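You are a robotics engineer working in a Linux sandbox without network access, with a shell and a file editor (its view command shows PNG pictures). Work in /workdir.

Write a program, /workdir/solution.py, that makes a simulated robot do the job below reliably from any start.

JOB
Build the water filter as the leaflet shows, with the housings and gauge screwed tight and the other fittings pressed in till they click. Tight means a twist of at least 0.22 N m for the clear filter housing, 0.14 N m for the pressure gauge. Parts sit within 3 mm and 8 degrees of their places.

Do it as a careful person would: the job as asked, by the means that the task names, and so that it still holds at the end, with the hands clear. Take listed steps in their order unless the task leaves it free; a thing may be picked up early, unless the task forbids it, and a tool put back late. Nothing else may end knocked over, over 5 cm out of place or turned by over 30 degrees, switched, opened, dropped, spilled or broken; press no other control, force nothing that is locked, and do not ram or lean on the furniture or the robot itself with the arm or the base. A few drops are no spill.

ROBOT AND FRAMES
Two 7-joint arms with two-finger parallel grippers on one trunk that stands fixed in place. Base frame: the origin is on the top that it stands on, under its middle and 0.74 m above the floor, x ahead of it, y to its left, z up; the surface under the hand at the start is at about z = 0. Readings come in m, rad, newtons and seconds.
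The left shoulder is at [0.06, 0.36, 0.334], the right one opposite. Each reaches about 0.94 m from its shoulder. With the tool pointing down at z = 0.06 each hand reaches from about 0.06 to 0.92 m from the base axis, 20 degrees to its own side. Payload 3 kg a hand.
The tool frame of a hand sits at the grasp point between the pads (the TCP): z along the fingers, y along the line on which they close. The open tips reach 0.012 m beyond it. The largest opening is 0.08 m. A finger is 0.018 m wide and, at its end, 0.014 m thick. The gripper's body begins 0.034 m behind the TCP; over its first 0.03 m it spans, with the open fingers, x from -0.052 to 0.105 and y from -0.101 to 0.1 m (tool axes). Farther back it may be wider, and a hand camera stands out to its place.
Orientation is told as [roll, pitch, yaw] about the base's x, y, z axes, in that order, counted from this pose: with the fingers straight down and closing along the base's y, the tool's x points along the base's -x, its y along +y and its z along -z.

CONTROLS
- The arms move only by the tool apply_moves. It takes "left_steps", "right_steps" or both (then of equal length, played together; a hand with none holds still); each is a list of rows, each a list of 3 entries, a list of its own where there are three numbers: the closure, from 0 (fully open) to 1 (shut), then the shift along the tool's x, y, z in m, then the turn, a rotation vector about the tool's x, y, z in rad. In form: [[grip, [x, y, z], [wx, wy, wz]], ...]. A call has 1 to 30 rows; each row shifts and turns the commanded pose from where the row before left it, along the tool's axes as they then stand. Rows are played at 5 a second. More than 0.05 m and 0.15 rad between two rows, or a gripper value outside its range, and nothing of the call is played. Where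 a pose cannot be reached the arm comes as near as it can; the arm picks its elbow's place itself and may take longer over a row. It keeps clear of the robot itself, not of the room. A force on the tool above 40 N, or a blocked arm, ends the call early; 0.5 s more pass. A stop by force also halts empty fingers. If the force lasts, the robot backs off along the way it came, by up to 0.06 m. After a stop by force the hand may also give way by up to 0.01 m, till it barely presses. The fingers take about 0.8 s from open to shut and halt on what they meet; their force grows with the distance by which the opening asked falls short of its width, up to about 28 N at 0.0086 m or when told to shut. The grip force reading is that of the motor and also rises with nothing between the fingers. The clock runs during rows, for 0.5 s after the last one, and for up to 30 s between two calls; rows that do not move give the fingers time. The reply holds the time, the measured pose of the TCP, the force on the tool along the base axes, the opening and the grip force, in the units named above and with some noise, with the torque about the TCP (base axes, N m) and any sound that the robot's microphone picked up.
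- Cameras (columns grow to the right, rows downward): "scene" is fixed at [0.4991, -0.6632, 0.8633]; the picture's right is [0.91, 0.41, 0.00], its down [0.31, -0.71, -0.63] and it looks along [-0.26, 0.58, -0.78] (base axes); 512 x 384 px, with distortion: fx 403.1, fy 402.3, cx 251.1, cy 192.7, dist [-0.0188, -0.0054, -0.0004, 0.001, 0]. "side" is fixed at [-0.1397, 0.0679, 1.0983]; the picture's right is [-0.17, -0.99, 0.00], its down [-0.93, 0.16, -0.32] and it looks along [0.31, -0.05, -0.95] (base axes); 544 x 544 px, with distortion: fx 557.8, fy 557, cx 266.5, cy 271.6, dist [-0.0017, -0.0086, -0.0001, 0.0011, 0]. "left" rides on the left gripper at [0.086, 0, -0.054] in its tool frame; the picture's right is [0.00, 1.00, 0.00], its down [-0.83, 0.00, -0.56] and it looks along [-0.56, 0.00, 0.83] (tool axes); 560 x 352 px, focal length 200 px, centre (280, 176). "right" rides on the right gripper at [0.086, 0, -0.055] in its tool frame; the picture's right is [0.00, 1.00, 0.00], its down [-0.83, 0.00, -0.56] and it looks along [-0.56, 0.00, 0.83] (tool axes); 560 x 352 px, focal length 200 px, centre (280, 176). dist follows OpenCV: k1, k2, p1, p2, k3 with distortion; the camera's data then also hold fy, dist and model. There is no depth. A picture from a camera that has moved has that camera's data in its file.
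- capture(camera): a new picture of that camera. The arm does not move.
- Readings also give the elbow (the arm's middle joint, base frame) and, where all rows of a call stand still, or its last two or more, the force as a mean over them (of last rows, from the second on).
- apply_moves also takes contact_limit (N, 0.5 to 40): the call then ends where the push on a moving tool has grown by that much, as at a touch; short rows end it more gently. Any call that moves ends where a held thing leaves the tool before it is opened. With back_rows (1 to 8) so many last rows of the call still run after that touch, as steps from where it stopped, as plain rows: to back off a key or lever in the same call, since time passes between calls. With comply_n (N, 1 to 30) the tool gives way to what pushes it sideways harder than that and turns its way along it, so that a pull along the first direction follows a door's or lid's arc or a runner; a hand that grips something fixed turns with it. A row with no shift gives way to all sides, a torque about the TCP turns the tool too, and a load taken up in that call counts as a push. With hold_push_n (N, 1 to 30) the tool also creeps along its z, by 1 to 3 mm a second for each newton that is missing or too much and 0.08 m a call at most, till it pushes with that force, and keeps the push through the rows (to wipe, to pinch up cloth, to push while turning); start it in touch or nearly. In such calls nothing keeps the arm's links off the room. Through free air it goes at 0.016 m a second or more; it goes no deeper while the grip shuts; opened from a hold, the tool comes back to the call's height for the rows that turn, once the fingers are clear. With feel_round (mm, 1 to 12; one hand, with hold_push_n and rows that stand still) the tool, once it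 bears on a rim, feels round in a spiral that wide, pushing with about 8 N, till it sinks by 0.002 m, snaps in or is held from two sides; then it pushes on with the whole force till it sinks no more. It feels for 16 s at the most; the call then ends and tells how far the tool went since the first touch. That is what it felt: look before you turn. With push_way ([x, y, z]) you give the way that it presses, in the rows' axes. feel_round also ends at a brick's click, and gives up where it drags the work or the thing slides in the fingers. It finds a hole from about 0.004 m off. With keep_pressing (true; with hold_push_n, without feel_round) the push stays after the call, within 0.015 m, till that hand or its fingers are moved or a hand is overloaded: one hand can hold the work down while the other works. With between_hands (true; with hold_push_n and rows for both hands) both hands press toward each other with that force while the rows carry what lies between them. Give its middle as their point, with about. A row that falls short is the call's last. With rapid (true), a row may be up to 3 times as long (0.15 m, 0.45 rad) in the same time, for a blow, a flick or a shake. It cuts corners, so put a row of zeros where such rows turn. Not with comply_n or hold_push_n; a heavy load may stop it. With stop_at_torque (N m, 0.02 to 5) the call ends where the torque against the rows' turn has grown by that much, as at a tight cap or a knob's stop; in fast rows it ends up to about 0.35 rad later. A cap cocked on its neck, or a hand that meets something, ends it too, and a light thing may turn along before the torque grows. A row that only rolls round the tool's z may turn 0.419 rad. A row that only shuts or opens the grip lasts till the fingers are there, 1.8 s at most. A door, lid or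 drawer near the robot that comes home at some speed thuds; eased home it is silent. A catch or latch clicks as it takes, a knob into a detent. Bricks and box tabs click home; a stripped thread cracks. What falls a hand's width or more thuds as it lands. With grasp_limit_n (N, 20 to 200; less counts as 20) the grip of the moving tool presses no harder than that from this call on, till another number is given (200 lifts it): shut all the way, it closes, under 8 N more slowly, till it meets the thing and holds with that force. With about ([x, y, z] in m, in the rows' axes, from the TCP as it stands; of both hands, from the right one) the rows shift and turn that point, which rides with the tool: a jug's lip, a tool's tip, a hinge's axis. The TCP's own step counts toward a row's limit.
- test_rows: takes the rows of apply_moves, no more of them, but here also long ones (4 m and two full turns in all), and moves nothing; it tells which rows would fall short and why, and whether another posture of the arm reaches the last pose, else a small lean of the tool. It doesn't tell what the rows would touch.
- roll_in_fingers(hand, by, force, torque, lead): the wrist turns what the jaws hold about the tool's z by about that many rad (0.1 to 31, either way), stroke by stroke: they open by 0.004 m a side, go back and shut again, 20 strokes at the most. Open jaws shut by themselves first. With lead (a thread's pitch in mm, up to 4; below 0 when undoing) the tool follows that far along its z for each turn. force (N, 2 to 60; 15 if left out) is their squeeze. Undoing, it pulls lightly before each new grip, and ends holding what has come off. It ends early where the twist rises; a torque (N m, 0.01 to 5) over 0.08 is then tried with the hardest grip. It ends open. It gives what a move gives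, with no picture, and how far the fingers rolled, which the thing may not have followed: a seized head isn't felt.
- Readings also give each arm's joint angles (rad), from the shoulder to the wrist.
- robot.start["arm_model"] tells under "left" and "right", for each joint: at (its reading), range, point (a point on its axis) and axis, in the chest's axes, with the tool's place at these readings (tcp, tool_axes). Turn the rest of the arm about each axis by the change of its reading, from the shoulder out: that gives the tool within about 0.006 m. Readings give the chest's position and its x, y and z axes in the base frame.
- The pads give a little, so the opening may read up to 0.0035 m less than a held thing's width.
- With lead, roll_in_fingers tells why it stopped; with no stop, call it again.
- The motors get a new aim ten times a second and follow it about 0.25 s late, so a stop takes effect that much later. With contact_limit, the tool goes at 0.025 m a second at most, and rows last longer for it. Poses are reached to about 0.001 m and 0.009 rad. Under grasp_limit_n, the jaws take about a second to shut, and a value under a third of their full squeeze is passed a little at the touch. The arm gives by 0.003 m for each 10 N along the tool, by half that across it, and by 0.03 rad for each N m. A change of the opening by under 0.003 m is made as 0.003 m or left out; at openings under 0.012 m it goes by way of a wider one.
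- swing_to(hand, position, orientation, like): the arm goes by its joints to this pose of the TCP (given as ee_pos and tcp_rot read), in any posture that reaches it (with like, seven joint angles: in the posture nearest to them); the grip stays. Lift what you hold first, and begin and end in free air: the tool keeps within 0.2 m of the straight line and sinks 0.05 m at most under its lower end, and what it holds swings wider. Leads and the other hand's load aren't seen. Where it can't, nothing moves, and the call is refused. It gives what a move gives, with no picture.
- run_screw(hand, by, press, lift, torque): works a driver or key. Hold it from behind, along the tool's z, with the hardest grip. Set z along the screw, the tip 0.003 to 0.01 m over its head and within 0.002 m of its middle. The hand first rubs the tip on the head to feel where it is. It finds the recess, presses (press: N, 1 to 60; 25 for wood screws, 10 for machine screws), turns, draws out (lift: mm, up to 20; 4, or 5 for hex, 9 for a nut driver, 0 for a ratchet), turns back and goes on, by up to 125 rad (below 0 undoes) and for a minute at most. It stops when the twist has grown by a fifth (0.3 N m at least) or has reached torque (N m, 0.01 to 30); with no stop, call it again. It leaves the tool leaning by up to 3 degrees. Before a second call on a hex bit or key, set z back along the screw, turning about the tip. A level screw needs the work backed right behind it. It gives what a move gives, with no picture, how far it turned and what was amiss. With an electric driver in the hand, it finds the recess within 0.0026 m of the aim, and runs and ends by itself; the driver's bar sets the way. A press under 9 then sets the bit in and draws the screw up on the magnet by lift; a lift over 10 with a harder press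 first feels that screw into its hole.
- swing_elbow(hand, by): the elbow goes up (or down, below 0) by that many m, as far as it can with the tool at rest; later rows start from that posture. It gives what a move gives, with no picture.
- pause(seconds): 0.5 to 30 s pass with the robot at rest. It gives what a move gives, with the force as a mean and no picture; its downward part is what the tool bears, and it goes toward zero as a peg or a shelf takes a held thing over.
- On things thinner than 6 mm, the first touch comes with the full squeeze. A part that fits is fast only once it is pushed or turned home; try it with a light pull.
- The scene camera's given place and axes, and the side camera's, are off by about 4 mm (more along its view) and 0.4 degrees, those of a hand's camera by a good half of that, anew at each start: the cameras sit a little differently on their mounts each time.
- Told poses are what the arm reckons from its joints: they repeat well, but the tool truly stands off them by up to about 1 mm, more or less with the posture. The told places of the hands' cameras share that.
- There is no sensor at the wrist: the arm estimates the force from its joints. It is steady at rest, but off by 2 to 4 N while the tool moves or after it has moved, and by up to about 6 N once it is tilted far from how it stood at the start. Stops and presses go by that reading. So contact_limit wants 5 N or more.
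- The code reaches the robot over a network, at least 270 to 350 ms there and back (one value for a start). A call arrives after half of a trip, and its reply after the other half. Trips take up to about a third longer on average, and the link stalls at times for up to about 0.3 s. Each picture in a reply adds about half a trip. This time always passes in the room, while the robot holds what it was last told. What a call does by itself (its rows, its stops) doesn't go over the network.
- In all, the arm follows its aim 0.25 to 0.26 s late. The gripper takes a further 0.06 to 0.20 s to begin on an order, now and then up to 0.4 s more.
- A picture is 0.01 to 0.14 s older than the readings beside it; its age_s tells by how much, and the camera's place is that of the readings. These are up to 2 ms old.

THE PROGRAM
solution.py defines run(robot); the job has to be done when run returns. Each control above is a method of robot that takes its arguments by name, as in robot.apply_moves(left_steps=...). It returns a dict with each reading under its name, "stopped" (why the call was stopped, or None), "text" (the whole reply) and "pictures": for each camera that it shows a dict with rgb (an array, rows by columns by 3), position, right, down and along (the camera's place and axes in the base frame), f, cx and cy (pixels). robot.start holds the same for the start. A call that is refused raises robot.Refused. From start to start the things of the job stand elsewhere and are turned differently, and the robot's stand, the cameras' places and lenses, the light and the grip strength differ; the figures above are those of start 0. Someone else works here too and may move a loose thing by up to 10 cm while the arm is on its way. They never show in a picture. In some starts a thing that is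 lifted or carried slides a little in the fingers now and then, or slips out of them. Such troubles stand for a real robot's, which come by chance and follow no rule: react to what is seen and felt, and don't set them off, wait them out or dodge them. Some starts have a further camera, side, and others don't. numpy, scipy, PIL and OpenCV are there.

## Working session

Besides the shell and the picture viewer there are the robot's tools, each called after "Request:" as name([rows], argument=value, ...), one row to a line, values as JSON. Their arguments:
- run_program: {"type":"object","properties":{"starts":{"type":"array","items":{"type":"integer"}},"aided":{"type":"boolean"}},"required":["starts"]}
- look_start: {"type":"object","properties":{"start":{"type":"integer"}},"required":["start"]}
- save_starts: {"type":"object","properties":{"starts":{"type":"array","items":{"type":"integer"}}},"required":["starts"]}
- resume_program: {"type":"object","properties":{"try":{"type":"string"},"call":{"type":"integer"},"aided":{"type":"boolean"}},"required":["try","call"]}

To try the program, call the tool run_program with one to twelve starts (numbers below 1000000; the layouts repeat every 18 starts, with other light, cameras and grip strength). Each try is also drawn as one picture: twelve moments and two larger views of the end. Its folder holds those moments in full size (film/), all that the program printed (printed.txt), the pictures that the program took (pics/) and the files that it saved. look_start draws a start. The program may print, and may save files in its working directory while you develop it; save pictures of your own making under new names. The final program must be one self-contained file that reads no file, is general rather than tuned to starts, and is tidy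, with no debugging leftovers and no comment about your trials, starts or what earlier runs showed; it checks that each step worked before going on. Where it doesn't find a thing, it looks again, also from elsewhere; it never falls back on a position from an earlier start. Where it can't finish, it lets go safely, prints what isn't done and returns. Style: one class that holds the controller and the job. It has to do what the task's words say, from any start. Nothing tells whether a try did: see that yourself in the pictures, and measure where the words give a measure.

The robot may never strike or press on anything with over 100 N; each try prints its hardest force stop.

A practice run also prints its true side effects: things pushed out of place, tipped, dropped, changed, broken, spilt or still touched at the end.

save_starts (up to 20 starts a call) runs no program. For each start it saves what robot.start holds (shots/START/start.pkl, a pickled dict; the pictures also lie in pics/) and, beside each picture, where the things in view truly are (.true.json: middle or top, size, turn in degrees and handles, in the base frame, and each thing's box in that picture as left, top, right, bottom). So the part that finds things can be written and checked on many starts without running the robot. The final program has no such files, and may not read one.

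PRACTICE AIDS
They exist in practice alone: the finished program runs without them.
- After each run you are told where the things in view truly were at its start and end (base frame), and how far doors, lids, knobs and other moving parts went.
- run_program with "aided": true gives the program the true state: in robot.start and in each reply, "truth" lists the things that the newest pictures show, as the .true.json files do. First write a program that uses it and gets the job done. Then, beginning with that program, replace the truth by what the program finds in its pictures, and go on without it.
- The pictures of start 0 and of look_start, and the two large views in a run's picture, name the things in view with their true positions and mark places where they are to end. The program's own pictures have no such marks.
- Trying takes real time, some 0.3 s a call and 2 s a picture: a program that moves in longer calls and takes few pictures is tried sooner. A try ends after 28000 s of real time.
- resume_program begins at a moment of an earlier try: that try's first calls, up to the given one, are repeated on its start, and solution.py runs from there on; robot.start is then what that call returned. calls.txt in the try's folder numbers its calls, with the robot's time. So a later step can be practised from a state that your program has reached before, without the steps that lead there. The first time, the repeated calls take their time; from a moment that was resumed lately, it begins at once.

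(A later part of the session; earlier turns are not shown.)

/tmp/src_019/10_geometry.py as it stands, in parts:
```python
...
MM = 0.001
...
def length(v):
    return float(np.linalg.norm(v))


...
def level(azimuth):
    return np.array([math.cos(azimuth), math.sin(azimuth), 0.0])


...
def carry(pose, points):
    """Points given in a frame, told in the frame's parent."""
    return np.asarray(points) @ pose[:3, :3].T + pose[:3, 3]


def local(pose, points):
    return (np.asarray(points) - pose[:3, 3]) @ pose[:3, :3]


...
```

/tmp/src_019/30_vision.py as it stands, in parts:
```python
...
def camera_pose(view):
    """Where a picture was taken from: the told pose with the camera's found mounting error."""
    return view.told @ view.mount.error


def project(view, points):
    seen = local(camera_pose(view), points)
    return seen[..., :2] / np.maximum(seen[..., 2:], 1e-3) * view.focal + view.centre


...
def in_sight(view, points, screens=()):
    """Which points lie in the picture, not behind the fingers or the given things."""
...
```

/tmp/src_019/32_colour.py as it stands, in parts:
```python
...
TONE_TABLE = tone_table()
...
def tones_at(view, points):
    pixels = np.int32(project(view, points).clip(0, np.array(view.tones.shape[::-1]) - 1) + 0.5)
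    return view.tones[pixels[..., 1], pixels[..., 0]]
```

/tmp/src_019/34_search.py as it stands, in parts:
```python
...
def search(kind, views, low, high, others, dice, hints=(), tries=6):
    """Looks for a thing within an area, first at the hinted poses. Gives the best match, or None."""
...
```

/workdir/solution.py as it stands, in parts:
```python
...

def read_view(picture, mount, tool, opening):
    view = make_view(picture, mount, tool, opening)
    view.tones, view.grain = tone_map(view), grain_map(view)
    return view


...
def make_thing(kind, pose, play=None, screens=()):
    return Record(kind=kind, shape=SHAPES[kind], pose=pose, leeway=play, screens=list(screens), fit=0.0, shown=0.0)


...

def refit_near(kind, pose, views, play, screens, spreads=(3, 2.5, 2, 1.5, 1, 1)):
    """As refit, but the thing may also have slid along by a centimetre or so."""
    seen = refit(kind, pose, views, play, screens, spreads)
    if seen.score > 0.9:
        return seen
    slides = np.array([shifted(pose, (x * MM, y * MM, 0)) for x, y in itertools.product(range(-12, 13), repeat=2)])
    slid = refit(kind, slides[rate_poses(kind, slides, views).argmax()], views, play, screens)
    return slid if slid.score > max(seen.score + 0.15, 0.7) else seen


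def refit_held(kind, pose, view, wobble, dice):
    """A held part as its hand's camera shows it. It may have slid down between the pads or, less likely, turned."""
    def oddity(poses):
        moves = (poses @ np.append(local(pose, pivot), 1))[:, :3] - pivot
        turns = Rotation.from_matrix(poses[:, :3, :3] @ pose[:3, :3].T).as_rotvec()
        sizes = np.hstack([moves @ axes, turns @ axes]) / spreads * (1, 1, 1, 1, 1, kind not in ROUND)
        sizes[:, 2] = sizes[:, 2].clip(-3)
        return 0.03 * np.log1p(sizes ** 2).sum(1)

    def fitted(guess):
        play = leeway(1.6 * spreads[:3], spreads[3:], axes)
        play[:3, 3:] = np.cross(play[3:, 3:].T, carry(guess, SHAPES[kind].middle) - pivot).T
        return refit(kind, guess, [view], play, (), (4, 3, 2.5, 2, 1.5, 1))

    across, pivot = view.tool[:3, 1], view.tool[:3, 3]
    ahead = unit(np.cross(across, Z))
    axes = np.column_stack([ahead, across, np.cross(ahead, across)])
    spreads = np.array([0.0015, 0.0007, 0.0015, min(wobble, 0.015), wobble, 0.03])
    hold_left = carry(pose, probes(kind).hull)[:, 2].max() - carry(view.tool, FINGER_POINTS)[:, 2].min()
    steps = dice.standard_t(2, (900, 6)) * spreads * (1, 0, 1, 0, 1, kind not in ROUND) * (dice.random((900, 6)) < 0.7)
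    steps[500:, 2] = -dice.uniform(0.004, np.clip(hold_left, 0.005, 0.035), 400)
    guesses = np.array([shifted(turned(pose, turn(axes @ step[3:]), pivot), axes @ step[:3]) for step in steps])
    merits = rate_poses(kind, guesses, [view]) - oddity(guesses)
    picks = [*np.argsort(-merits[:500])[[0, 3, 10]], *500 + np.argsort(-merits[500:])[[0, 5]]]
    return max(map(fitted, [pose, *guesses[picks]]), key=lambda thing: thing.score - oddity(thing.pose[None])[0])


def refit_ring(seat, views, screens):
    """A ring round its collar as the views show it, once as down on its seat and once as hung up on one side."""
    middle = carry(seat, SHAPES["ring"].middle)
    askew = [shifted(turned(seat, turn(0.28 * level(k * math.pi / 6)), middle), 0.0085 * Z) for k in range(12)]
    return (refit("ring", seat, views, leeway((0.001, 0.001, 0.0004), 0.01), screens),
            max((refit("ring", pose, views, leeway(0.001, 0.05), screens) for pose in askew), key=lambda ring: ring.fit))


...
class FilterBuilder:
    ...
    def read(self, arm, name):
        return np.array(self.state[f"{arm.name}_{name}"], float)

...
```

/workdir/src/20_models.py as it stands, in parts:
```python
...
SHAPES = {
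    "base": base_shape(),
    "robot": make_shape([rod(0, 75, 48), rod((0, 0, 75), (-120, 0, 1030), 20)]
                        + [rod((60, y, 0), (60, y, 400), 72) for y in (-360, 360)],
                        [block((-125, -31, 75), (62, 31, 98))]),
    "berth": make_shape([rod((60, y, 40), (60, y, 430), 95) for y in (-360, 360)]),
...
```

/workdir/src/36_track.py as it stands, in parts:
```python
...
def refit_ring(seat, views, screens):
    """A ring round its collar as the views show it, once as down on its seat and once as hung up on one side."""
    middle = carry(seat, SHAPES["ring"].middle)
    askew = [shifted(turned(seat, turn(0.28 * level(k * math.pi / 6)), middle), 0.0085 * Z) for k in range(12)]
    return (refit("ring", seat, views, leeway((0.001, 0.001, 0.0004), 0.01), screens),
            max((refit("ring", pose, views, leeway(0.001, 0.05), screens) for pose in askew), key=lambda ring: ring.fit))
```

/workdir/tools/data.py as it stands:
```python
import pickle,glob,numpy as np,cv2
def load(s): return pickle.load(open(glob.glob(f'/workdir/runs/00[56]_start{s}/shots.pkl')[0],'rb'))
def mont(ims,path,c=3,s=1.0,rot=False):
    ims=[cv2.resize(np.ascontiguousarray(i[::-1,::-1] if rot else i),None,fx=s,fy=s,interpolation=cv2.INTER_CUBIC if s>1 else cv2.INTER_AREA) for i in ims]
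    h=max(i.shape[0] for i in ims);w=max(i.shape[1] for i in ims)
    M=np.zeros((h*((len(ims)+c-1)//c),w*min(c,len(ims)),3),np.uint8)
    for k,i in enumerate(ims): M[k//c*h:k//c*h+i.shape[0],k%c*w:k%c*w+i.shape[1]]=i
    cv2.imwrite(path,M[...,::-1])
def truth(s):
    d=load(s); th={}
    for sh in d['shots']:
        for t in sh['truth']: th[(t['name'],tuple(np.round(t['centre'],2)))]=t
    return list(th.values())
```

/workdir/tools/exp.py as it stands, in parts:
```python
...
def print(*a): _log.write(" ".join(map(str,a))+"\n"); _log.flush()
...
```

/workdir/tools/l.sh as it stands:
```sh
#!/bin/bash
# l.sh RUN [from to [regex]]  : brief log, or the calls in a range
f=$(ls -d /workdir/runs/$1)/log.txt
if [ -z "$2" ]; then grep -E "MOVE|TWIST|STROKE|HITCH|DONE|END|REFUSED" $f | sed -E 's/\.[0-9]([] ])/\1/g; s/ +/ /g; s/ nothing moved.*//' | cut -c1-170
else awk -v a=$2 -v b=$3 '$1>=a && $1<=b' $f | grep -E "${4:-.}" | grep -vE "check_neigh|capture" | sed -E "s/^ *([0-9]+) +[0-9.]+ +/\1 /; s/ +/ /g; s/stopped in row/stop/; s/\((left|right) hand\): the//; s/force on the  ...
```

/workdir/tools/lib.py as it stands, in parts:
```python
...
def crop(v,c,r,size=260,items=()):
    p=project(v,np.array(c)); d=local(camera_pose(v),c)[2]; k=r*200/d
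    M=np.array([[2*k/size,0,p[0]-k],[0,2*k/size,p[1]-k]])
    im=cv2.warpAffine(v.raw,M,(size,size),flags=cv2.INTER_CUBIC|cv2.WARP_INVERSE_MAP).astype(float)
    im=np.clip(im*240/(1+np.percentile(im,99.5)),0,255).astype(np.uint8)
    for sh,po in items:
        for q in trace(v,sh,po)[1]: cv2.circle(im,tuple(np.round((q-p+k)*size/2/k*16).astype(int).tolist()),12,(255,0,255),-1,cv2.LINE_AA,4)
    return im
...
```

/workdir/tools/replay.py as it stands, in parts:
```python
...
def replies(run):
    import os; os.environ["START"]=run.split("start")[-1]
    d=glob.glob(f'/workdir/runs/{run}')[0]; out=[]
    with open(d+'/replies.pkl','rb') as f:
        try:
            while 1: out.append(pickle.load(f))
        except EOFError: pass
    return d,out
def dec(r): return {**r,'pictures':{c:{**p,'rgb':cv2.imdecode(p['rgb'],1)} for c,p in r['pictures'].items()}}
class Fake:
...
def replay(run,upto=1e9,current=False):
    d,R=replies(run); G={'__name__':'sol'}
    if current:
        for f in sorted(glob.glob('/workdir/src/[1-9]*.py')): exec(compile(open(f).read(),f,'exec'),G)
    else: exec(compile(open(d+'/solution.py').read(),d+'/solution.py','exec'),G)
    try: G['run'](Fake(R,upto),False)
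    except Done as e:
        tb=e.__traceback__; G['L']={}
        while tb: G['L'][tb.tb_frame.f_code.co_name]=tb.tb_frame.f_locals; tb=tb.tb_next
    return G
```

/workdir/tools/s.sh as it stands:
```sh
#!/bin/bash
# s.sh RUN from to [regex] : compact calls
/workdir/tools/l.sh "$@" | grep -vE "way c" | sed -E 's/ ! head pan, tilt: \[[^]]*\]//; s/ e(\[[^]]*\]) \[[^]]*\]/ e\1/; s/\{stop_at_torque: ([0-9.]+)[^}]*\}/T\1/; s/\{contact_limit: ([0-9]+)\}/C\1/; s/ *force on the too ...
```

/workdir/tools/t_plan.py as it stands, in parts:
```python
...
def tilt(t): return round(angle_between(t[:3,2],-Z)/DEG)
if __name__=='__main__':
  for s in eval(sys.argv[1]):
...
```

View /tmp/p.png

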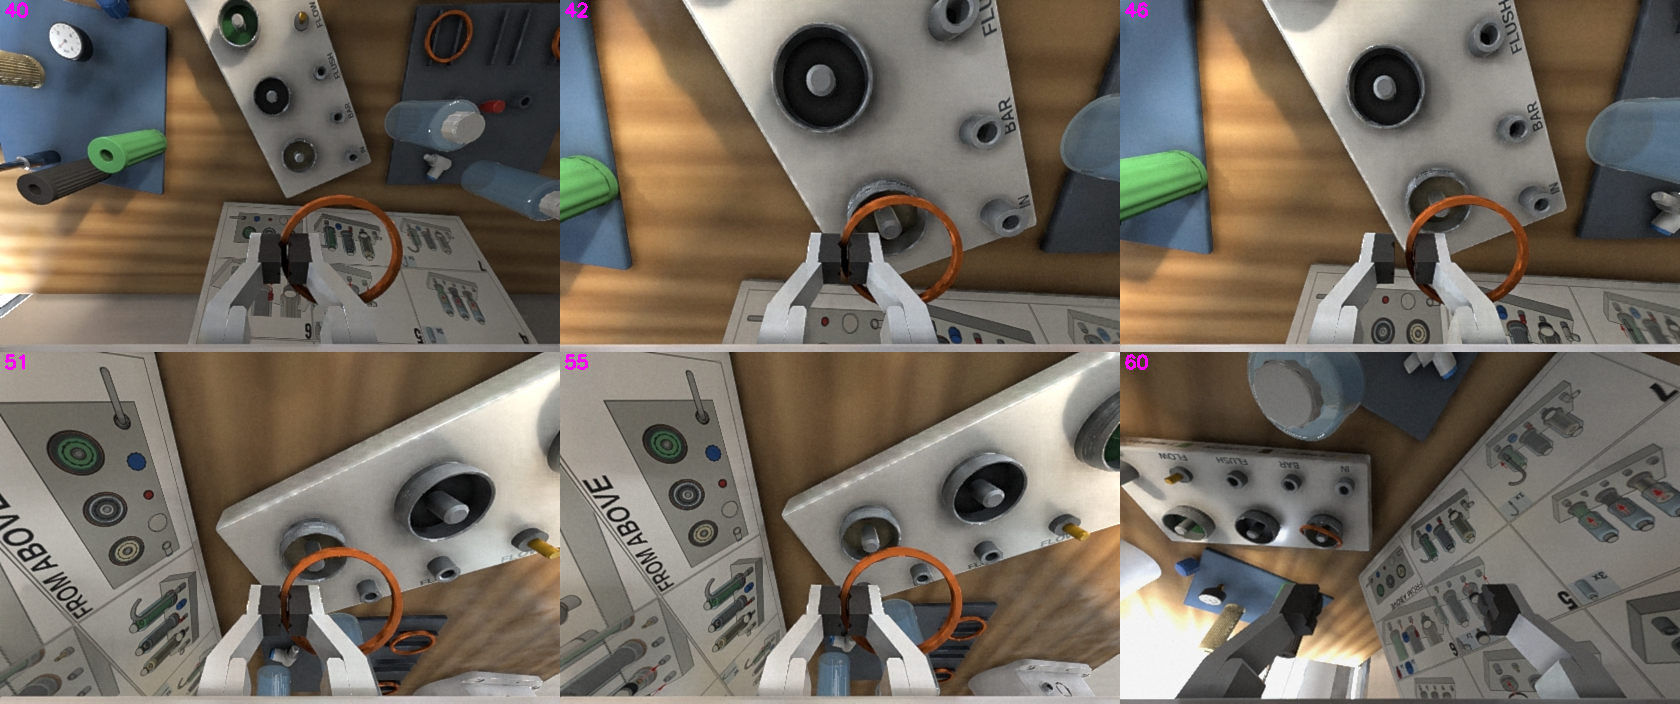

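```bash
cd /workdir/tools; export OMP_NUM_THREADS=1
cat > callset.py <<'E'
"""callset.py RUN...: stores args of refit_ring/refit_held/refit_near/search calls in RUN/callset.pkl; calls(glob,name) yields them with views rebuilt"""
import sys,os
from replay import *
NAMES=('refit_ring','refit_held','refit_near','search')
def extract(run):
    d,R=replies(run); G={'__name__':'sol'}; exec(compile(open(d+'/solution.py').read(),d+'/solution.py','exec'),G); D=G['_D']; out=[]
    rv=G['read_view']
    def rv2(*a): v=rv(*a); v.call=D.calls; return v
    G['read_view']=rv2
    def lite(a):
        if isinstance(a,list): return [lite(x) for x in a]
        if hasattr(a,'told'): return ('view',a.call,a.mount.error,a.tool,a.opening)
        if hasattr(a,'shape') and hasattr(a,'kind'): return ('thing',a.kind,a.pose)
        return a
    def hook(name):
        f=G[name]
        def g(*a):
            c=dict(name=name,run=run,call=D.calls,args=[lite(x) for x in a],truth=D.truth,by=sys._getframe(1).f_code.co_name); r=f(*a)
            if D.calls>28: out.append(c)
            return r
        G[name]=g
    for n in NAMES:
        if n in G: hook(n)
    try: G['run'](Fake(R,int(os.environ.get('UPTO',1e9))),False)
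    except Done as e: pass
    pickle.dump(out,open(d+'/callset.pkl','wb'))
def calls(glb,name,want=lambda c:1):
    from lib import read_view,Record,make_thing
    for f in sorted(glob.glob(f'/workdir/runs/{glb}/callset.pkl')):
        R=None
        for c in pickle.load(open(f,'rb')):
            c=Record(**c)
            if c.name!=name or not want(c): continue
            R=R or replies(c.run)[1]
            def full(a):
                if isinstance(a,list): return [full(x) for x in a]
                if isinstance(a,tuple) and len(a) and isinstance(a[0],str):
                    if a[0]=='thing': return make_thing(*a[1:])
                    p=list(dec(R[a[1]][2])['pictures'].values())[0]; v=read_view(p,Record(error=a[2],doubt=3),a[3],a[4]); v.raw=p['rgb']; return v
                return a
            c.args=[full(a) for a in c.args]; yield c
if __name__=='__main__':
    for r in sys.argv[1:]: extract(r)
E
cd ../runs; time (ls -d 018* 019* | UPTO=175 xargs -P2 -n1 sh -c 'cd ../tools; python callset.py $0 2>&1 | tail -1'; ls -d 020* | xargs -P2 -n1 sh -c 'cd ../tools; python callset.py $0 2>&1 | tail -1')
```

```text
Not done: ring, cream, black, green, housing, housing, housing, elbow, gauge, stopper, knob, spout (there is no way to get the ring to its place).
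Not done: ring, ring, cream, black, green, housing, housing, housing, elbow, gauge, stopper, knob, spout (there is no way to get the ring to its place).
Not done: ring, cream, black, green, housing, housing, housing, elbow, gauge, stopper, knob, spout (there is no free way for the arm).
Not done: housing, elbow, gauge, stopper, knob, spout (there is no way to get the housing to its place).
real	8m54.872s
user	16m57.316s
sys	0m6.077s
```

```bash
cd /workdir; cat src/32_colour.py; tools/s.sh 020_start90 83 113 | cut -c1-140 | uniq; tools/s.sh 020_start92 262 280 | cut -c1-140
```

```text
# ---------------------------------------------------------------- colours

# Mean and spread of warmth (red over blue), greenness and lightness, all as logarithms.
TONES = {
    "wood": ((0.53, 0.06, 0.0), (0.10, 0.035, 0.30)),
    "white": ((0.0, 0.0, 0.55), (0.06, 0.03, 0.38)),
    "cream": ((0.23, 0.07, 0.25), (0.07, 0.03, 0.50)),
    "clear": ((-0.33, 0.02, 0.45), (0.09, 0.03, 0.30)),
    "grey": ((-0.23, -0.01, -0.2), (0.06, 0.03, 0.22)),
    "black": ((-0.17, -0.03, -0.9), (0.14, 0.04, 0.45)),
    "azure": ((-0.55, 0.0, -0.15), (0.10, 0.03, 0.28)),
    "blue": ((-1.1, 0.02, -0.15), (0.22, 0.07, 0.45)),
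    "red": ((1.0, -0.47, -0.3), (0.28, 0.13, 0.50)),
    "orange": ((0.97, -0.04, -0.15), (0.17, 0.05, 0.35)),
    "green": ((-0.23, 0.46, -0.1), (0.12, 0.10, 0.50)),
}
TONE_LOW, TONE_STEP, TONE_BINS = np.float32([-1.4, -0.6, -1.3]), np.float32([0.025, 0.0125, 0.1]), (110, 92, 23)


def tone_table():
    """For each colour, how likely a pixel of each tone belongs to it; the last entry is for unseen pixels."""
    grid = np.indices(TONE_BINS).reshape(3, -1).T * TONE_STEP + TONE_LOW
    odds = {name: (1 + np.sum(((grid - mean) / spread) ** 2, 1) / 12) ** -7.5 / np.prod(spread) ** 0.5
            for name, (mean, spread) in TONES.items()}
    total = sum(odds.values()) + 0.05
    odds["blue"] = odds["blue"] * np.clip(-0.5 - 1.4 * grid[:, 0], 0, 1)
    odds["black"] = odds["black"] + 0.7 * odds["grey"]
    odds["steel"] = odds["white"] + odds["black"] + odds["clear"] + 0.5 * odds["cream"]
    return {name: np.float32(np.append(share / total, 0)) for name, share in odds.items()}


TONE_TABLE = tone_table()
UNSEEN = int(np.prod(TONE_BINS))


def colour_cast(warmth, greenness, weight):
    """The shift of warmth and greenness that best explains the pixels as table, boards and white things."""
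    span, step = (np.arange(-40, 41), np.arange(-20, 21)), TONE_STEP[:2]
    counts = np.histogram2d(warmth.ravel() / step[0], greenness.ravel() / step[1], weights=weight.ravel(),
                            bins=(np.arange(-56.5, 57), np.arange(-28.5, 29)))[0]
    grid = np.stack(np.meshgrid(*span, indexing="ij"), -1) * step
    likely = sum(np.exp(-0.5 * np.sum(((grid - TONES[name][0][:2]) / TONES[name][1][:2]) ** 2, -1)) * share
                 for name, share in (("white", 1), ("wood", 0.6), ("azure", 0.6), ("grey", 0.3)))
    fit = cv2.matchTemplate(np.float32(counts), np.float32(np.log1p(likely / 0.05)), cv2.TM_CCORR)
    return (np.unravel_index(fit.argmax(), fit.shape) - np.array([16, 8])) * step


def tone_map(view):
    """Each pixel's entry in the tone table. Lightness is told against the table top round about."""
    def blurred(image):
        small = cv2.resize(np.float32(image), None, fx=1 / 16, fy=1 / 16, interpolation=cv2.INTER_AREA)
        return cv2.GaussianBlur(small, (0, 0), 4) + 0.01 * small.mean() + 1e-9

    def near(name):
        (warm, green, _), (spread, _, _) = TONES[name]
        return (np.abs(warmth - warm) < 1.4 * spread) & (np.abs(greenness - green) < 0.06)

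    red, green, blue = cv2.split(np.log(view.rgb + 2))
    light = (red + green + blue) / 3 - math.log(140)
    warmth, greenness = red - blue + 0.09 * light, green - (red + blue) / 2
    weight = ((view.rgb.max(2) < 245) * (2 - view.free))[::4, ::4]
    cast_warmth, cast_greenness = colour_cast(warmth[::4, ::4], greenness[::4, ::4], weight)
    warmth, greenness = warmth - float(cast_warmth), greenness - float(cast_greenness)
    known = {name: near(name) * view.free * share for name, share in (("wood", 1), ("azure", 1), ("white", 0.05))}
    usual = blurred(sum(mask * (light - TONES[name][0][2]) for name, mask in known.items()))
    light -= cv2.resize(usual / blurred(sum(known.values())), light.shape[::-1])
    bins = [np.int32((value - low) / step + 0.5)
            for value, low, step in zip((warmth, greenness, light), TONE_LOW, TONE_STEP)]
    return np.where(view.free > 0, np.ravel_multi_index(bins, TONE_BINS, mode="clip"), UNSEEN).astype(np.int32)


def tones_at(view, points):
    pixels = np.int32(project(view, points).clip(0, np.array(view.tones.shape[::-1]) - 1) + 0.5)
    return view.tones[pixels[..., 1], pixels[..., 0]]
83 ringfit down 0.81 hung 0.58 [215.5 -9.8 36.1] err[0.5 0.2 0.1] tilt 0.0/0
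83 DONE ring 
83 MOVE ring right [192.2 383.1 30.4] tilt45 op14 c9.5 -> right [279.5 -2.9 70.6] tilt45 op10 c2.2 final w4 z15 gc4.5 cpu44 real564
84 . l swing [445.7 458.5 462.2] op 79.9 dq0.02
84 HITCH RuntimeError there is no free way for the arm 
84 MOVE ring right [192.2 383.1 30.4] tilt45 op14 c21.5 -> right [279.5 -2.9 70.6] tilt45 op10 c2.2 final w4 z15 gc4.5 cpu47 real570
84 HITCH RuntimeError there is no free way for the arm 
84 MOVE housing left [341.8 373.3 119.9] tilt15 op49 c0.9 -> left [504.0 290.0 111.9] tilt15 op49 c0.2 w31 z112 gc0.0 cpu50 real573
85 . l swing [341.9 372.8 149.5] op 79.9 dq0.02
86 . l 1 [341.7 373.2 150.0] op 49.0 
87 approach housing s0.93 f0.63 d[-0.5 0.7 -0.0] [341.3 374.0 63.6] err[-0.7 1.0 -0.4] tilt 1.0/0
88 . l 11 C8 [341.3 374.4 120.2] op 49.0 
89 . l 1 [341.3 374.4 120.3] op 30.8 
90 . l 3 [340.8 374.4 144.2] op 30.8 
91 . l 3 [340.9 374.3 264.0] op 30.8 
92 . l swing [504.3 289.8 261.5] op 30.8 dq0.09
93 prior housing [504.5 289.9 204.9] err[-0.5 0.9 -1.1] tilt 0.3/0
93 held housing s0.83 f0.73 [504.1 289.9 205.5] err[-0.9 0.9 -0.5] tilt 0.4/0
94 . l 4 [503.3 290.5 125.4] e[-1.0 0.3 -0.3] op 30.8 
95 prior housing [503.1 290.3 68.8] err[0.1 1.3 -0.2] tilt 0.3/1
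95 held housing s0.76 f0.59 [503.0 289.9 68.8] err[-0.0 0.9 -0.2] tilt 0.3/1
96 . l 5 C8 [504.3 290.8 112.7] op 30.8 
97 . l 5 [504.0 290.4 152.7] op 48.8 
97 MOVE ring left [190.1 337.9 30.2] tilt50 op14 c6.3 -> left [297.5 -44.4 70.3] tilt50 op10 c2.8 final w4 z15 gc5.0 cpu51 real609
98 . l swing [446.3 260.9 461.3] op 48.8 dq0.01
99 REFUSED swing_to it found no way there; nothing moved {hand: left, position: [0.19012083935135882, 0.33792825661847564, 0.210206374777760
100 . l 30 [193.2 343.3 159.6] op 48.8 
101 . l 12 [190.4 339.1 210.3] e[0.3 1.2 0.1] op 48.8 
102 . l 1 [190.5 339.2 210.2] op 13.8 
103 approach ring s1.34 f0.95 d[-0.9 -0.4 0.0] [176.2 360.9 17.0] err[-1.8 -1.1 0.0] tilt 0.0/0
104 . l 4 [188.4 337.1 45.5] op 13.8 
105 approach ring s1.20 f0.79 d[-0.0 0.4 0.0] [176.2 361.3 17.0] err[-1.8 -0.7 0.0] tilt 0.2/0
106 . l 7 C8 [189.6 337.8 30.2] op 13.8 
107 . l 1 [189.5 337.8 30.2] op 1.8 
108 . l 3 [189.0 337.9 52.9] e[-0.2 -0.1 -1.3] F [-0.8, -1.6, -5.7] op 1.6 
108 HITCH RuntimeError there is no free way for the arm 
108 MOVE ring held -> left [326.0 -28.4 70.3] tilt50 op10 c2.8 final w4 z15 gc5.0 cpu53 real638
108 HITCH RuntimeError there is no free way for the arm 
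108 MOVE ring held -> left [276.8 -7.6 70.3] tilt50 op10 c3.3 final w4 z15 gc5.0 cpu54 real639
108 HITCH RuntimeError there is no free way for the arm 
108 MOVE ring held -> left [305.1 8.5 70.3] tilt50 op10 c4.1 final w4 z15 gc5.0 cpu55 real640
108 HITCH RuntimeError there is no free way for the arm 
108 MOVE ring held -> left [276.6 -28.0 70.3] tilt50 op10 c4.8 final w4 z15 gc5.0 cpu56 real642
108 HITCH RuntimeError there is no free way for the arm 
108 MOVE ring held -> left [326.1 -7.9 70.3] tilt50 op14 c6.3 final w4 z15 gc5.0 cpu57 real642
108 HITCH RuntimeError there is no free way for the arm 
108 MOVE ring held -> left [311.4 -42.7 70.3] tilt50 op10 c8.3 final w4 z15 gc5.0 cpu58 real644
108 HITCH RuntimeError there is no free way for the arm 
108 MOVE ring held -> left [285.0 -39.0 70.3] tilt50 op10 c9.3 final w4 z15 gc5.0 cpu59 real645
108 HITCH RuntimeError there is no free way for the arm 
108 MOVE ring held -> left [291.3 6.8 70.3] tilt50 op10 c11.5 final w4 z15 gc5.0 cpu60 real646
108 HITCH RuntimeError there is no free way for the arm 
108 MOVE ring held -> left [311.8 6.6 70.3] tilt50 op14 c12.7 final w4 z15 gc5.0 cpu61 real647
108 HITCH RuntimeError there is no free way for the arm 
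108 MOVE ring held -> left [327.8 -21.7 70.3] tilt50 op14 c13.6 final w4 z15 gc5.0 cpu63 real648
108 HITCH RuntimeError there is no free way for the arm 
108 MOVE ring held -> left [274.9 -21.3 70.3] tilt50 op10 c14.9 final w4 z15 gc5.0 cpu64 real649
108 HITCH RuntimeError there is no free way for the arm 
108 MOVE ring held -> left [280.3 -1.6 70.3] tilt50 op10 c15.0 final w4 z15 gc5.0 cpu65 real650
108 HITCH RuntimeError there is no free way for the arm 
108 MOVE ring held -> left [322.4 -34.4 70.3] tilt50 op14 c16.1 final w4 z15 gc5.0 cpu66 real651
108 HITCH RuntimeError there is no free way for the arm 
108 MOVE ring held -> left [304.7 -44.5 70.3] tilt50 op10 c18.6 final w4 z15 gc5.0 cpu67 real652
108 HITCH RuntimeError there is no free way for the arm 
109 . l 16 C8 [190.0 337.7 30.2] e[0.9 -0.2 30.2] op 1.4 ! stop 11
110 . l 11 C8 [190.5 337.7 29.9] e[1.4 -0.2 29.9] op 1.4 ! stop 3
111 . l 5 [189.4 338.7 69.8] e[-1.1 1.0 -0.1] op 19.4 
112 . l swing [446.2 261.5 461.6] op 19.4 dq0.02
113 . l swing [445.9 458.8 461.3] op 19.4 dq0.02
113 END 2 cpu68 real698
262 . l 1 [332.7 69.6 150.1] op 40.8 
262 TWIST 0.60 run3.02
262 DONE housing run3.02
262 MOVE housing left [379.1 187.2 35.3] tilt0 op79 c0.2 -> left [440.3 304.1 35.3] tilt0 op79 c6.9 w55 z82 gc0.3 cpu57 real1263
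263 . l 2 [332.6 70.2 210.2] op 40.8 
264 . l swing [378.5 187.2 155.1] op 40.8 dq0.01
265 . l 1 [378.7 187.0 155.3] op 78.8 
266 approach housing s1.20 f0.80 d[-0.4 -0.4 0.0] [376.6 213.0 35.3] err[-0.4 1.0 -0.7] tilt 89.6/91
267 . l 2 [379.0 186.7 86.9] op 78.8 
268 approach housing s1.09 f0.76 d[-0.0 -0.0 0.0] [376.6 213.0 35.3] err[-0.4 1.0 -0.7] tilt 89.8/91
269 . l 15 C8 [378.8 186.7 35.3] op 78.8 
270 . l 1 [378.5 186.8 35.0] op 53.6 
271 . l 3 [378.2 186.8 59.1] op 53.6 
272 . l 3 [378.2 186.7 178.8] op 53.6 
273 . l swing [440.3 304.4 185.2] op 53.6 dq0.08
274 prior housing [414.1 302.4 185.4] err[-0.9 0.4 0.4] tilt 89.9/91
274 held housing s1.19 f0.40 [414.2 302.3 208.8] err[-0.8 0.3 23.8] tilt 90.4/91
274 HITCH housing needs another stance 
274 HITCH LookupError there is no way to get the housing to its place 
275 . l 30 C8 [440.3 304.6 75.2] op 53.6 
276 . l 19 C8 [440.0 303.8 35.9] e[-0.3 -0.5 35.9] op 53.6 ! stop 12
277 . l 12 C8 [440.1 303.8 35.9] e[-0.2 -0.5 35.9] op 53.6 ! stop 3
278 . l 5 [439.6 304.4 75.2] op 70.4 
279 . l 5 [439.8 304.1 286.0] op 70.4 
280 . l swing [445.8 458.7 462.4] op 70.4 dq0.02
280 END 8 cpu58 real1306
```

```bash
cd /workdir/tools; cat > rings.py <<'E'
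import glob,re,sys
rows=[]
for f in sorted(glob.glob(f'/workdir/runs/{sys.argv[1]}/log.txt')):
    L=open(f).read().split('\n')
    for i,l in enumerate(L):
        if ' MOVE ring' in l and 'held' not in l:
            j=next((j for j in range(i+1,len(L)) if ' MOVE ' in L[j] and 'held' not in L[j]),len(L)); T='\n'.join(L[i:j])
            ap=re.findall(r'approach ring.*err(\[.*?\])',T); ops=[float(x) for x in re.findall(r' op ([\d.]+)',T)]; ops=[o for o in ops if o<5]
            pr=re.findall(r'prior ring.*err(\[.*?\]) tilt [\d.]+/(\d+)',T); he=re.findall(r'held ring.*err(\[.*?\]) tilt ([\d.]+)',T); rf=re.findall(r'ringfit.*tilt [\d.]+/(\d+)',T)
            rows.append(f"gc{re.search(r'gc([.0-9]+)',l)[1]} t{re.search(r'tilt([0-9]+)',l)[1]} {f.split('start')[1][:-8]}@{l.split()[0]} {ap[-1] if ap else ''} op{ops[:1]+ops[-1:]} pr{pr[-1] if pr else ''} he{he[-1] if he else ''} -> {rf[:1]} {'DROP'*('slipped' in T)}".replace("'",""))
print('\n'.join(sorted(rows)))
E
python rings.py "020*"
```

```text
gc0.0 t0 97@28 [-1.8 0.1 0.0] op[3.8, 3.8] pr([0.1 1.0 -0.3], 2) he([0.3 0.8 -0.5], 1.7) -> [0] 
gc0.0 t15 100@28 [-0.3 1.2 0.0] op[4.1, 3.8] pr([-0.1 0.5 -5.8], 10) he([-1.1 0.5 -2.3], 1.8) -> [8] 
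gc0.0 t29 100@84 [1.2 0.3 1.7] op[2.6, 2.6] pr([-0.9 0.2 -0.7], 8) he([-0.1 0.4 3.4], 8.4) -> [] 
gc0.0 t30 102@28 [-0.1 -0.8 0.0] op[2.6, 2.6] pr([-0.3 -0.6 0.0], 4) he([-0.8 -0.4 1.0], 0.9) -> [12] 
gc0.0 t30 102@54 [0.2 0.1 0.0] op[2.6, 2.3] pr([0.2 -0.5 -0.1], 3) he([0.3 -0.3 2.0], 1.6) -> [16] 
gc0.0 t30 103@28 [-1.0 -0.4 0.0] op[2.4, 2.4] pr([0.3 -0.1 0.0], 0) he([0.4 0.1 -0.0], 0.2) -> [0] 
gc0.0 t30 104@52 [-0.2 0.1 0.0] op[2.5, 2.5] pr([1.9 -0.4 0.1], 1) he([1.2 0.1 0.3], 2.0) -> [0] 
gc0.0 t30 105@28 [-0.7 -0.1 0.0] op[2.9, 2.9] pr([0.3 -1.5 -0.8], 1) he([-0.3 0.5 0.6], 1.5) -> [16] 
gc0.0 t30 105@54 [2.5 0.2 0.0] op[2.9, 2.6] pr([0.7 0.5 -0.5], 2) he([1.7 -0.7 0.5], 0.1) -> [0] 
gc0.0 t30 106@28 [-0.3 -1.7 0.0] op[2.9, 2.9] pr([-0.1 -0.8 -0.5], 1) he([-0.6 -0.3 1.6], 0.2) -> [0] 
gc0.0 t30 91@28 [1.1 0.2 0.0] op[3.2, 3.0] pr([-1.5 -0.8 -1.9], 3) he([0.7 1.4 2.9], 0.2) -> [0] 
gc0.0 t30 91@50 [0.6 0.5 0.0] op[3.2, 3.2] pr([0.0 -0.6 -1.4], 2) he([-0.5 0.7 0.1], 0.9) -> [0] 
gc0.0 t30 92@28 [-0.3 0.2 0.0] op[2.8, 2.8] pr([-0.4 -1.1 -1.3], 2) he([-0.7 -0.6 1.3], 1.3) -> [0] 
gc0.0 t30 92@49 [1.2 -0.5 0.0] op[3.6, 3.6] pr([0.0 1.4 -6.7], 18) he([1.2 0.5 -7.0], 0.1) -> [16] 
gc0.0 t30 97@49 [0.8 -0.3 0.0] op[2.4, 2.4] pr([0.2 -1.0 0.5], 1) he([-0.3 -0.1 -0.1], 1.0) -> [0] 
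gc0.0 t30 97@70 [-0.8 -1.0 0.0] op[3.0, 2.4] pr([-1.7 -0.2 -0.6], 8) he([-0.7 0.2 -0.8], 1.8) -> [16] 
gc0.0 t30 98@28 [0.1 -0.0 0.0] op[2.7, 2.7] pr([0.4 -0.7 -1.0], 2) he([-0.5 -0.5 1.3], 0.3) -> [16] 
gc0.0 t30 98@86 [-0.1 0.8 0.0] op[3.2, 3.2] pr([-0.2 -0.6 -1.7], 2) he([-0.8 -0.1 -0.4], 0.4) -> [0] 
gc0.0 t45 102@86 [0.1 -0.8 0.0] op[2.6, 2.6] pr([0.6 -0.4 -1.2], 2) he([0.1 0.6 0.3], 0.3) -> [16] 
gc0.0 t45 104@72 [0.7 0.3 0.0] op[2.3, 2.3] pr([1.1 0.4 -1.3], 4) he([0.8 0.4 1.7], 0.5) -> [0] 
gc0.0 t45 90@28 [-0.6 0.3 0.0] op[2.3, 2.2] pr([-0.2 0.0 -1.6], 2) he([-0.0 -0.1 1.5], 0.7) -> [11] 
gc0.0 t45 98@64 [1.2 0.2 0.0] op[2.3, 2.3] pr([0.2 -0.2 -1.5], 3) he([0.1 0.3 1.4], 0.2) -> [0] 
gc4.5 t15 103@70 [1.1 0.1 0.1] op[2.8, 2.8] pr([1.1 0.7 0.6], 0) he([2.2 1.3 0.4], 0.6) -> [0] 
gc4.5 t30 100@60 [0.9 1.8 2.7] op[1.4, 0.0] pr([-0.6 -0.0 6.0], 7) he([-0.0 1.1 -1.4], 3.7) -> [] DROP
gc4.5 t30 104@92 [1.0 -0.9 0.0] op[2.1, 1.9] pr([-0.4 -2.3 1.5], 2) he([-0.3 -0.7 1.2], 0.2) -> [17] 
gc4.5 t30 105@78 [0.8 0.2 0.0] op[2.6, 2.6] pr([-0.0 -0.6 -0.9], 1) he([0.1 -0.5 1.0], 0.4) -> [0] 
gc4.5 t30 106@49 [-1.3 -0.2 0.0] op[1.7, 1.7] pr([1.5 2.1 -0.5], 1) he([-0.2 0.9 -0.3], 0.5) -> [0] 
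gc4.5 t30 106@69 [-0.7 -0.7 0.0] op[1.7, 1.7] pr([-0.5 0.5 0.5], 1) he([-0.3 0.3 0.2], 0.2) -> [0] 
gc4.5 t30 91@71 [0.1 -0.0 0.0] op[1.7, 1.5] pr([1.0 0.6 0.5], 1) he([-0.8 -0.4 0.5], 0.4) -> [12] 
gc4.5 t30 92@74 [0.4 -0.5 0.0] op[2.2, 2.2] pr([2.9 1.6 -0.9], 3) he([0.1 -0.9 1.3], 0.4) -> [16] 
gc4.5 t45 103@49 [-1.1 -0.7 0.0] op[2.1, 2.1] pr([-2.1 1.7 0.2], 1) he([-0.6 1.1 0.8], 0.3) -> [0] 
gc4.5 t45 103@70  op[] pr he -> [] 
gc4.5 t45 90@62 [0.4 2.2 0.0] op[2.1, 2.0] pr([2.1 2.4 -2.1], 1) he([0.6 0.8 0.8], 0.1) -> [0] 
gc4.5 t45 90@83  op[] pr he -> [] 
gc4.5 t45 90@84  op[] pr he -> [] 
gc5.0 t50 90@97 [-1.8 -0.7 0.0] op[1.8, 1.4] pr he -> [] 
```

```bash
cd /workdir/tools; export OMP_NUM_THREADS=1; cat > /tmp/a.py <<'E'
from lib import *
from callset import calls
out=[]
for c in calls('0[12]*','refit_ring'):
    seat,views,screens=c.args[:3]; views=views if isinstance(views,list) else [views]
    mid=carry(seat,SHAPES['ring'].middle)
    t=min([x for x in c.truth if 'ring' in x['name']],key=lambda x:length(x['centre']-mid),default=None)
    if t is None: continue
    v=views[-1]; p=project(v,mid)
    out.append(dict(run=c.run,call=c.call,n=len(views),seat=seat,screens=[(s.kind,s.pose) for s in screens],dz=(t['centre']-mid)*1e3,tilt=t['tilt'],
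       view=(dict(rgb=v.raw,position=v.told[:3,3],right=v.told[:3,0],down=v.told[:3,1],along=v.told[:3,2],f=v.focal,cx=v.centre[0]+.5,cy=v.centre[1]+.5),v.mount,v.tool,v.opening)))
pickle.dump(out,open('/workdir/view/ringset.pkl','wb')); print(len(out),sum(o['dz'][2]>3 for o in out))
print(sorted((round(o['dz'][2]),o['tilt']) for o in out if abs(o['dz'][2])>1 or o['tilt']>1))
E
python < /tmp/a.py
```

```text
160 59
[(7, 15), (8, 11), (8, 11), (8, 11), (8, 11), (8, 13), (8, 14), (8, 15), (8, 15), (8, 16), (8, 16), (8, 16), (8, 16), (8, 16), (8, 16), (8, 17), (8, 17), (9, 11), (9, 12), (9, 12), (9, 12), (9, 13), (9, 13), (9, 14), (9, 14), (9, 14), (9, 14), (9, 15), (9, 15), (9, 15), (9, 16), (9, 16), (9, 17), (9, 18), (10, 14), (10, 14), (10, 14), (10, 14), (10, 14), (10, 15), (10, 16), (10, 16), (10, 16), (10, 16), (10, 16), (10, 16), (10, 16), (10, 16), (10, 16), (10, 17), (10, 17), (10, 17), (10, 17), (10, 18), (10, 20), (11, 23), (12, 26), (65, 8), (80, 24)]
```

```bash
cd /workdir/tools; export OMP_NUM_THREADS=1; cat > /tmp/a.py <<'E'
from lib import *
np.set_printoptions(suppress=True,precision=2,linewidth=200)
S=pickle.load(open('/workdir/view/ringset.pkl','rb')); rows=[]
C=np.array([26.8*level(k*math.pi/24)+2*Z for k in range(48)])*MM
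for o in S:
    v=read_view(*o['view']); sc=[make_thing(*s) for s in o['screens']]
    d,h=refit_ring(o['seat'],[v],sc); r=[o['dz'][2],d.fit,h.fit,d.score,h.score]
    for t in (d,h):
        P=carry(t.pose,C); P=P[in_sight(v,P,sc)]; T=tones_at(v,P); w=(T//(92*23))*.025-1.4
        r+=[len(P),TONE_TABLE['orange'][T].mean(),np.clip((w-.3)/.3,0,1).mean(),np.percentile(w,10),np.median(w)]
    rows.append(r)
R=np.array(rows); np.save('/tmp/R.npy',R)
for name,m in (('down',R[:,0]<3),('hung',(R[:,0]>3)&(R[:,0]<20))):
    print(name); print(np.percentile(R[m],(0,3,10,50,90,97,100),axis=0))
print(R[R[:,0]>20])
E
python < /tmp/a.py
```

```text
down
[[-0.54  0.35  0.36  0.53  0.47 22.    0.39  0.36 -0.04  0.35 21.    0.06  0.05 -0.12 -0.05]
 [-0.34  0.48  0.4   0.6   0.58 26.    0.44  0.54  0.02  0.46 26.    0.14  0.15 -0.12 -0.02]
 [-0.25  0.55  0.46  0.66  0.62 27.    0.57  0.67  0.14  0.61 28.    0.2   0.22 -0.12  0.  ]
 [ 0.01  0.78  0.59  0.95  0.77 29.    0.77  0.86  0.33  0.96 37.    0.41  0.45 -0.07  0.23]
 [ 0.26  0.87  0.78  1.08  1.01 30.    0.86  0.9   0.62  1.2  48.    0.63  0.65  0.03  0.88]
 [ 0.37  0.88  0.82  1.1   1.04 30.    0.88  0.93  0.76  1.3  48.    0.68  0.68  0.05  1.  ]
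 [ 0.55  0.9   0.87  1.15  1.09 32.    0.9   0.94  1.04  1.33 48.    0.78  0.83  0.23  1.08]]
hung
[[ 6.89  0.37  0.45  0.47  0.6  24.    0.    0.   -0.1  -0.05 22.    0.07  0.07 -0.12 -0.02]
 [ 7.81  0.38  0.61  0.5   0.85 25.36  0.27  0.29 -0.08 -0.01 26.    0.49  0.61 -0.03  0.86]
 [ 8.    0.41  0.65  0.6   0.9  27.    0.33  0.37 -0.06  0.11 27.6   0.68  0.83  0.17  0.95]
 [ 9.11  0.5   0.77  0.71  1.   28.    0.52  0.54  0.09  0.53 33.    0.86  0.92  0.64  1.14]
 [10.28  0.75  0.85  0.97  1.17 29.    0.86  0.89  0.52  1.06 37.4   0.94  1.    1.03  1.28]
 [10.56  0.81  0.9   1.    1.22 30.    0.9   0.93  0.7   1.23 48.    0.98  1.    1.14  1.33]
 [12.17  0.83  0.94  1.04  1.25 30.    0.92  0.94  0.84  1.3  48.    0.98  1.    1.2   1.33]]
[[65.38  0.43  0.56  0.41  0.56 29.    0.    0.   -0.07 -0.02 39.    0.05  0.05 -0.1  -0.05]
 [80.17  0.62  0.49  0.68  0.56 29.    0.    0.   -0.07 -0.05 48.    0.11  0.13 -0.1  -0.05]]
```

```bash
cd /workdir/tools; export OMP_NUM_THREADS=1; cat > /tmp/a.py <<'E'
from lib import *
S=pickle.load(open('/workdir/view/ringset.pkl','rb')); R=np.load('/tmp/R.npy'); m=R[:,7]-R[:,12]
down=np.flatnonzero(R[:,0]<3); hung=np.flatnonzero((R[:,0]>3)&(R[:,0]<20))
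print(np.sort(m[down])[:12].round(2),np.sort(m[hung])[-12:].round(2))
ims=[]
for i in [*down[np.argsort(R[down,7])[:6]],*down[np.argsort(m[down])[:3]],*hung[np.argsort(-m[hung])[:6]],*hung[np.argsort(-R[hung,7])[:3]]]:
    o=S[i]; v=read_view(*o['view']); v.raw=o['view'][0]['rgb']; sc=[make_thing(*s) for s in o['screens']]; d,h=refit_ring(o['seat'],[v],sc)
    im=crop(v,o['seat'][:3,3]+.008*Z,.045,250); p=project(v,o['seat'][:3,3]+.008*Z); k=.045*200/local(camera_pose(v),o['seat'][:3,3]+.008*Z)[2]
    C=carry(d.pose,np.array([26.8*level(k*math.pi/24)+2*Z for k in range(48)])*MM)
    for q in project(v,C[in_sight(v,C,sc)]): cv2.circle(im,tuple(((q-p+k)*125/k).astype(int).tolist()),1,(0,255,255),-1)
    cv2.putText(im,f"{o['run'][9:]}@{o['call']} z{o['dz'][2]:.0f} {R[i,7]:.2f} {R[i,12]:.2f}",(3,15),0,.5,(255,255,0),1); ims.append(im)
mont(ims,'/tmp/p.png',6)
E
python < /tmp/a.py
```

```text
[0.01 0.09 0.14 0.15 0.16 0.16 0.17 0.18 0.2  0.2  0.2  0.21] [-0.11 -0.11 -0.07 -0.07 -0.07 -0.04 -0.02  0.    0.03  0.1   0.22  0.32]
```

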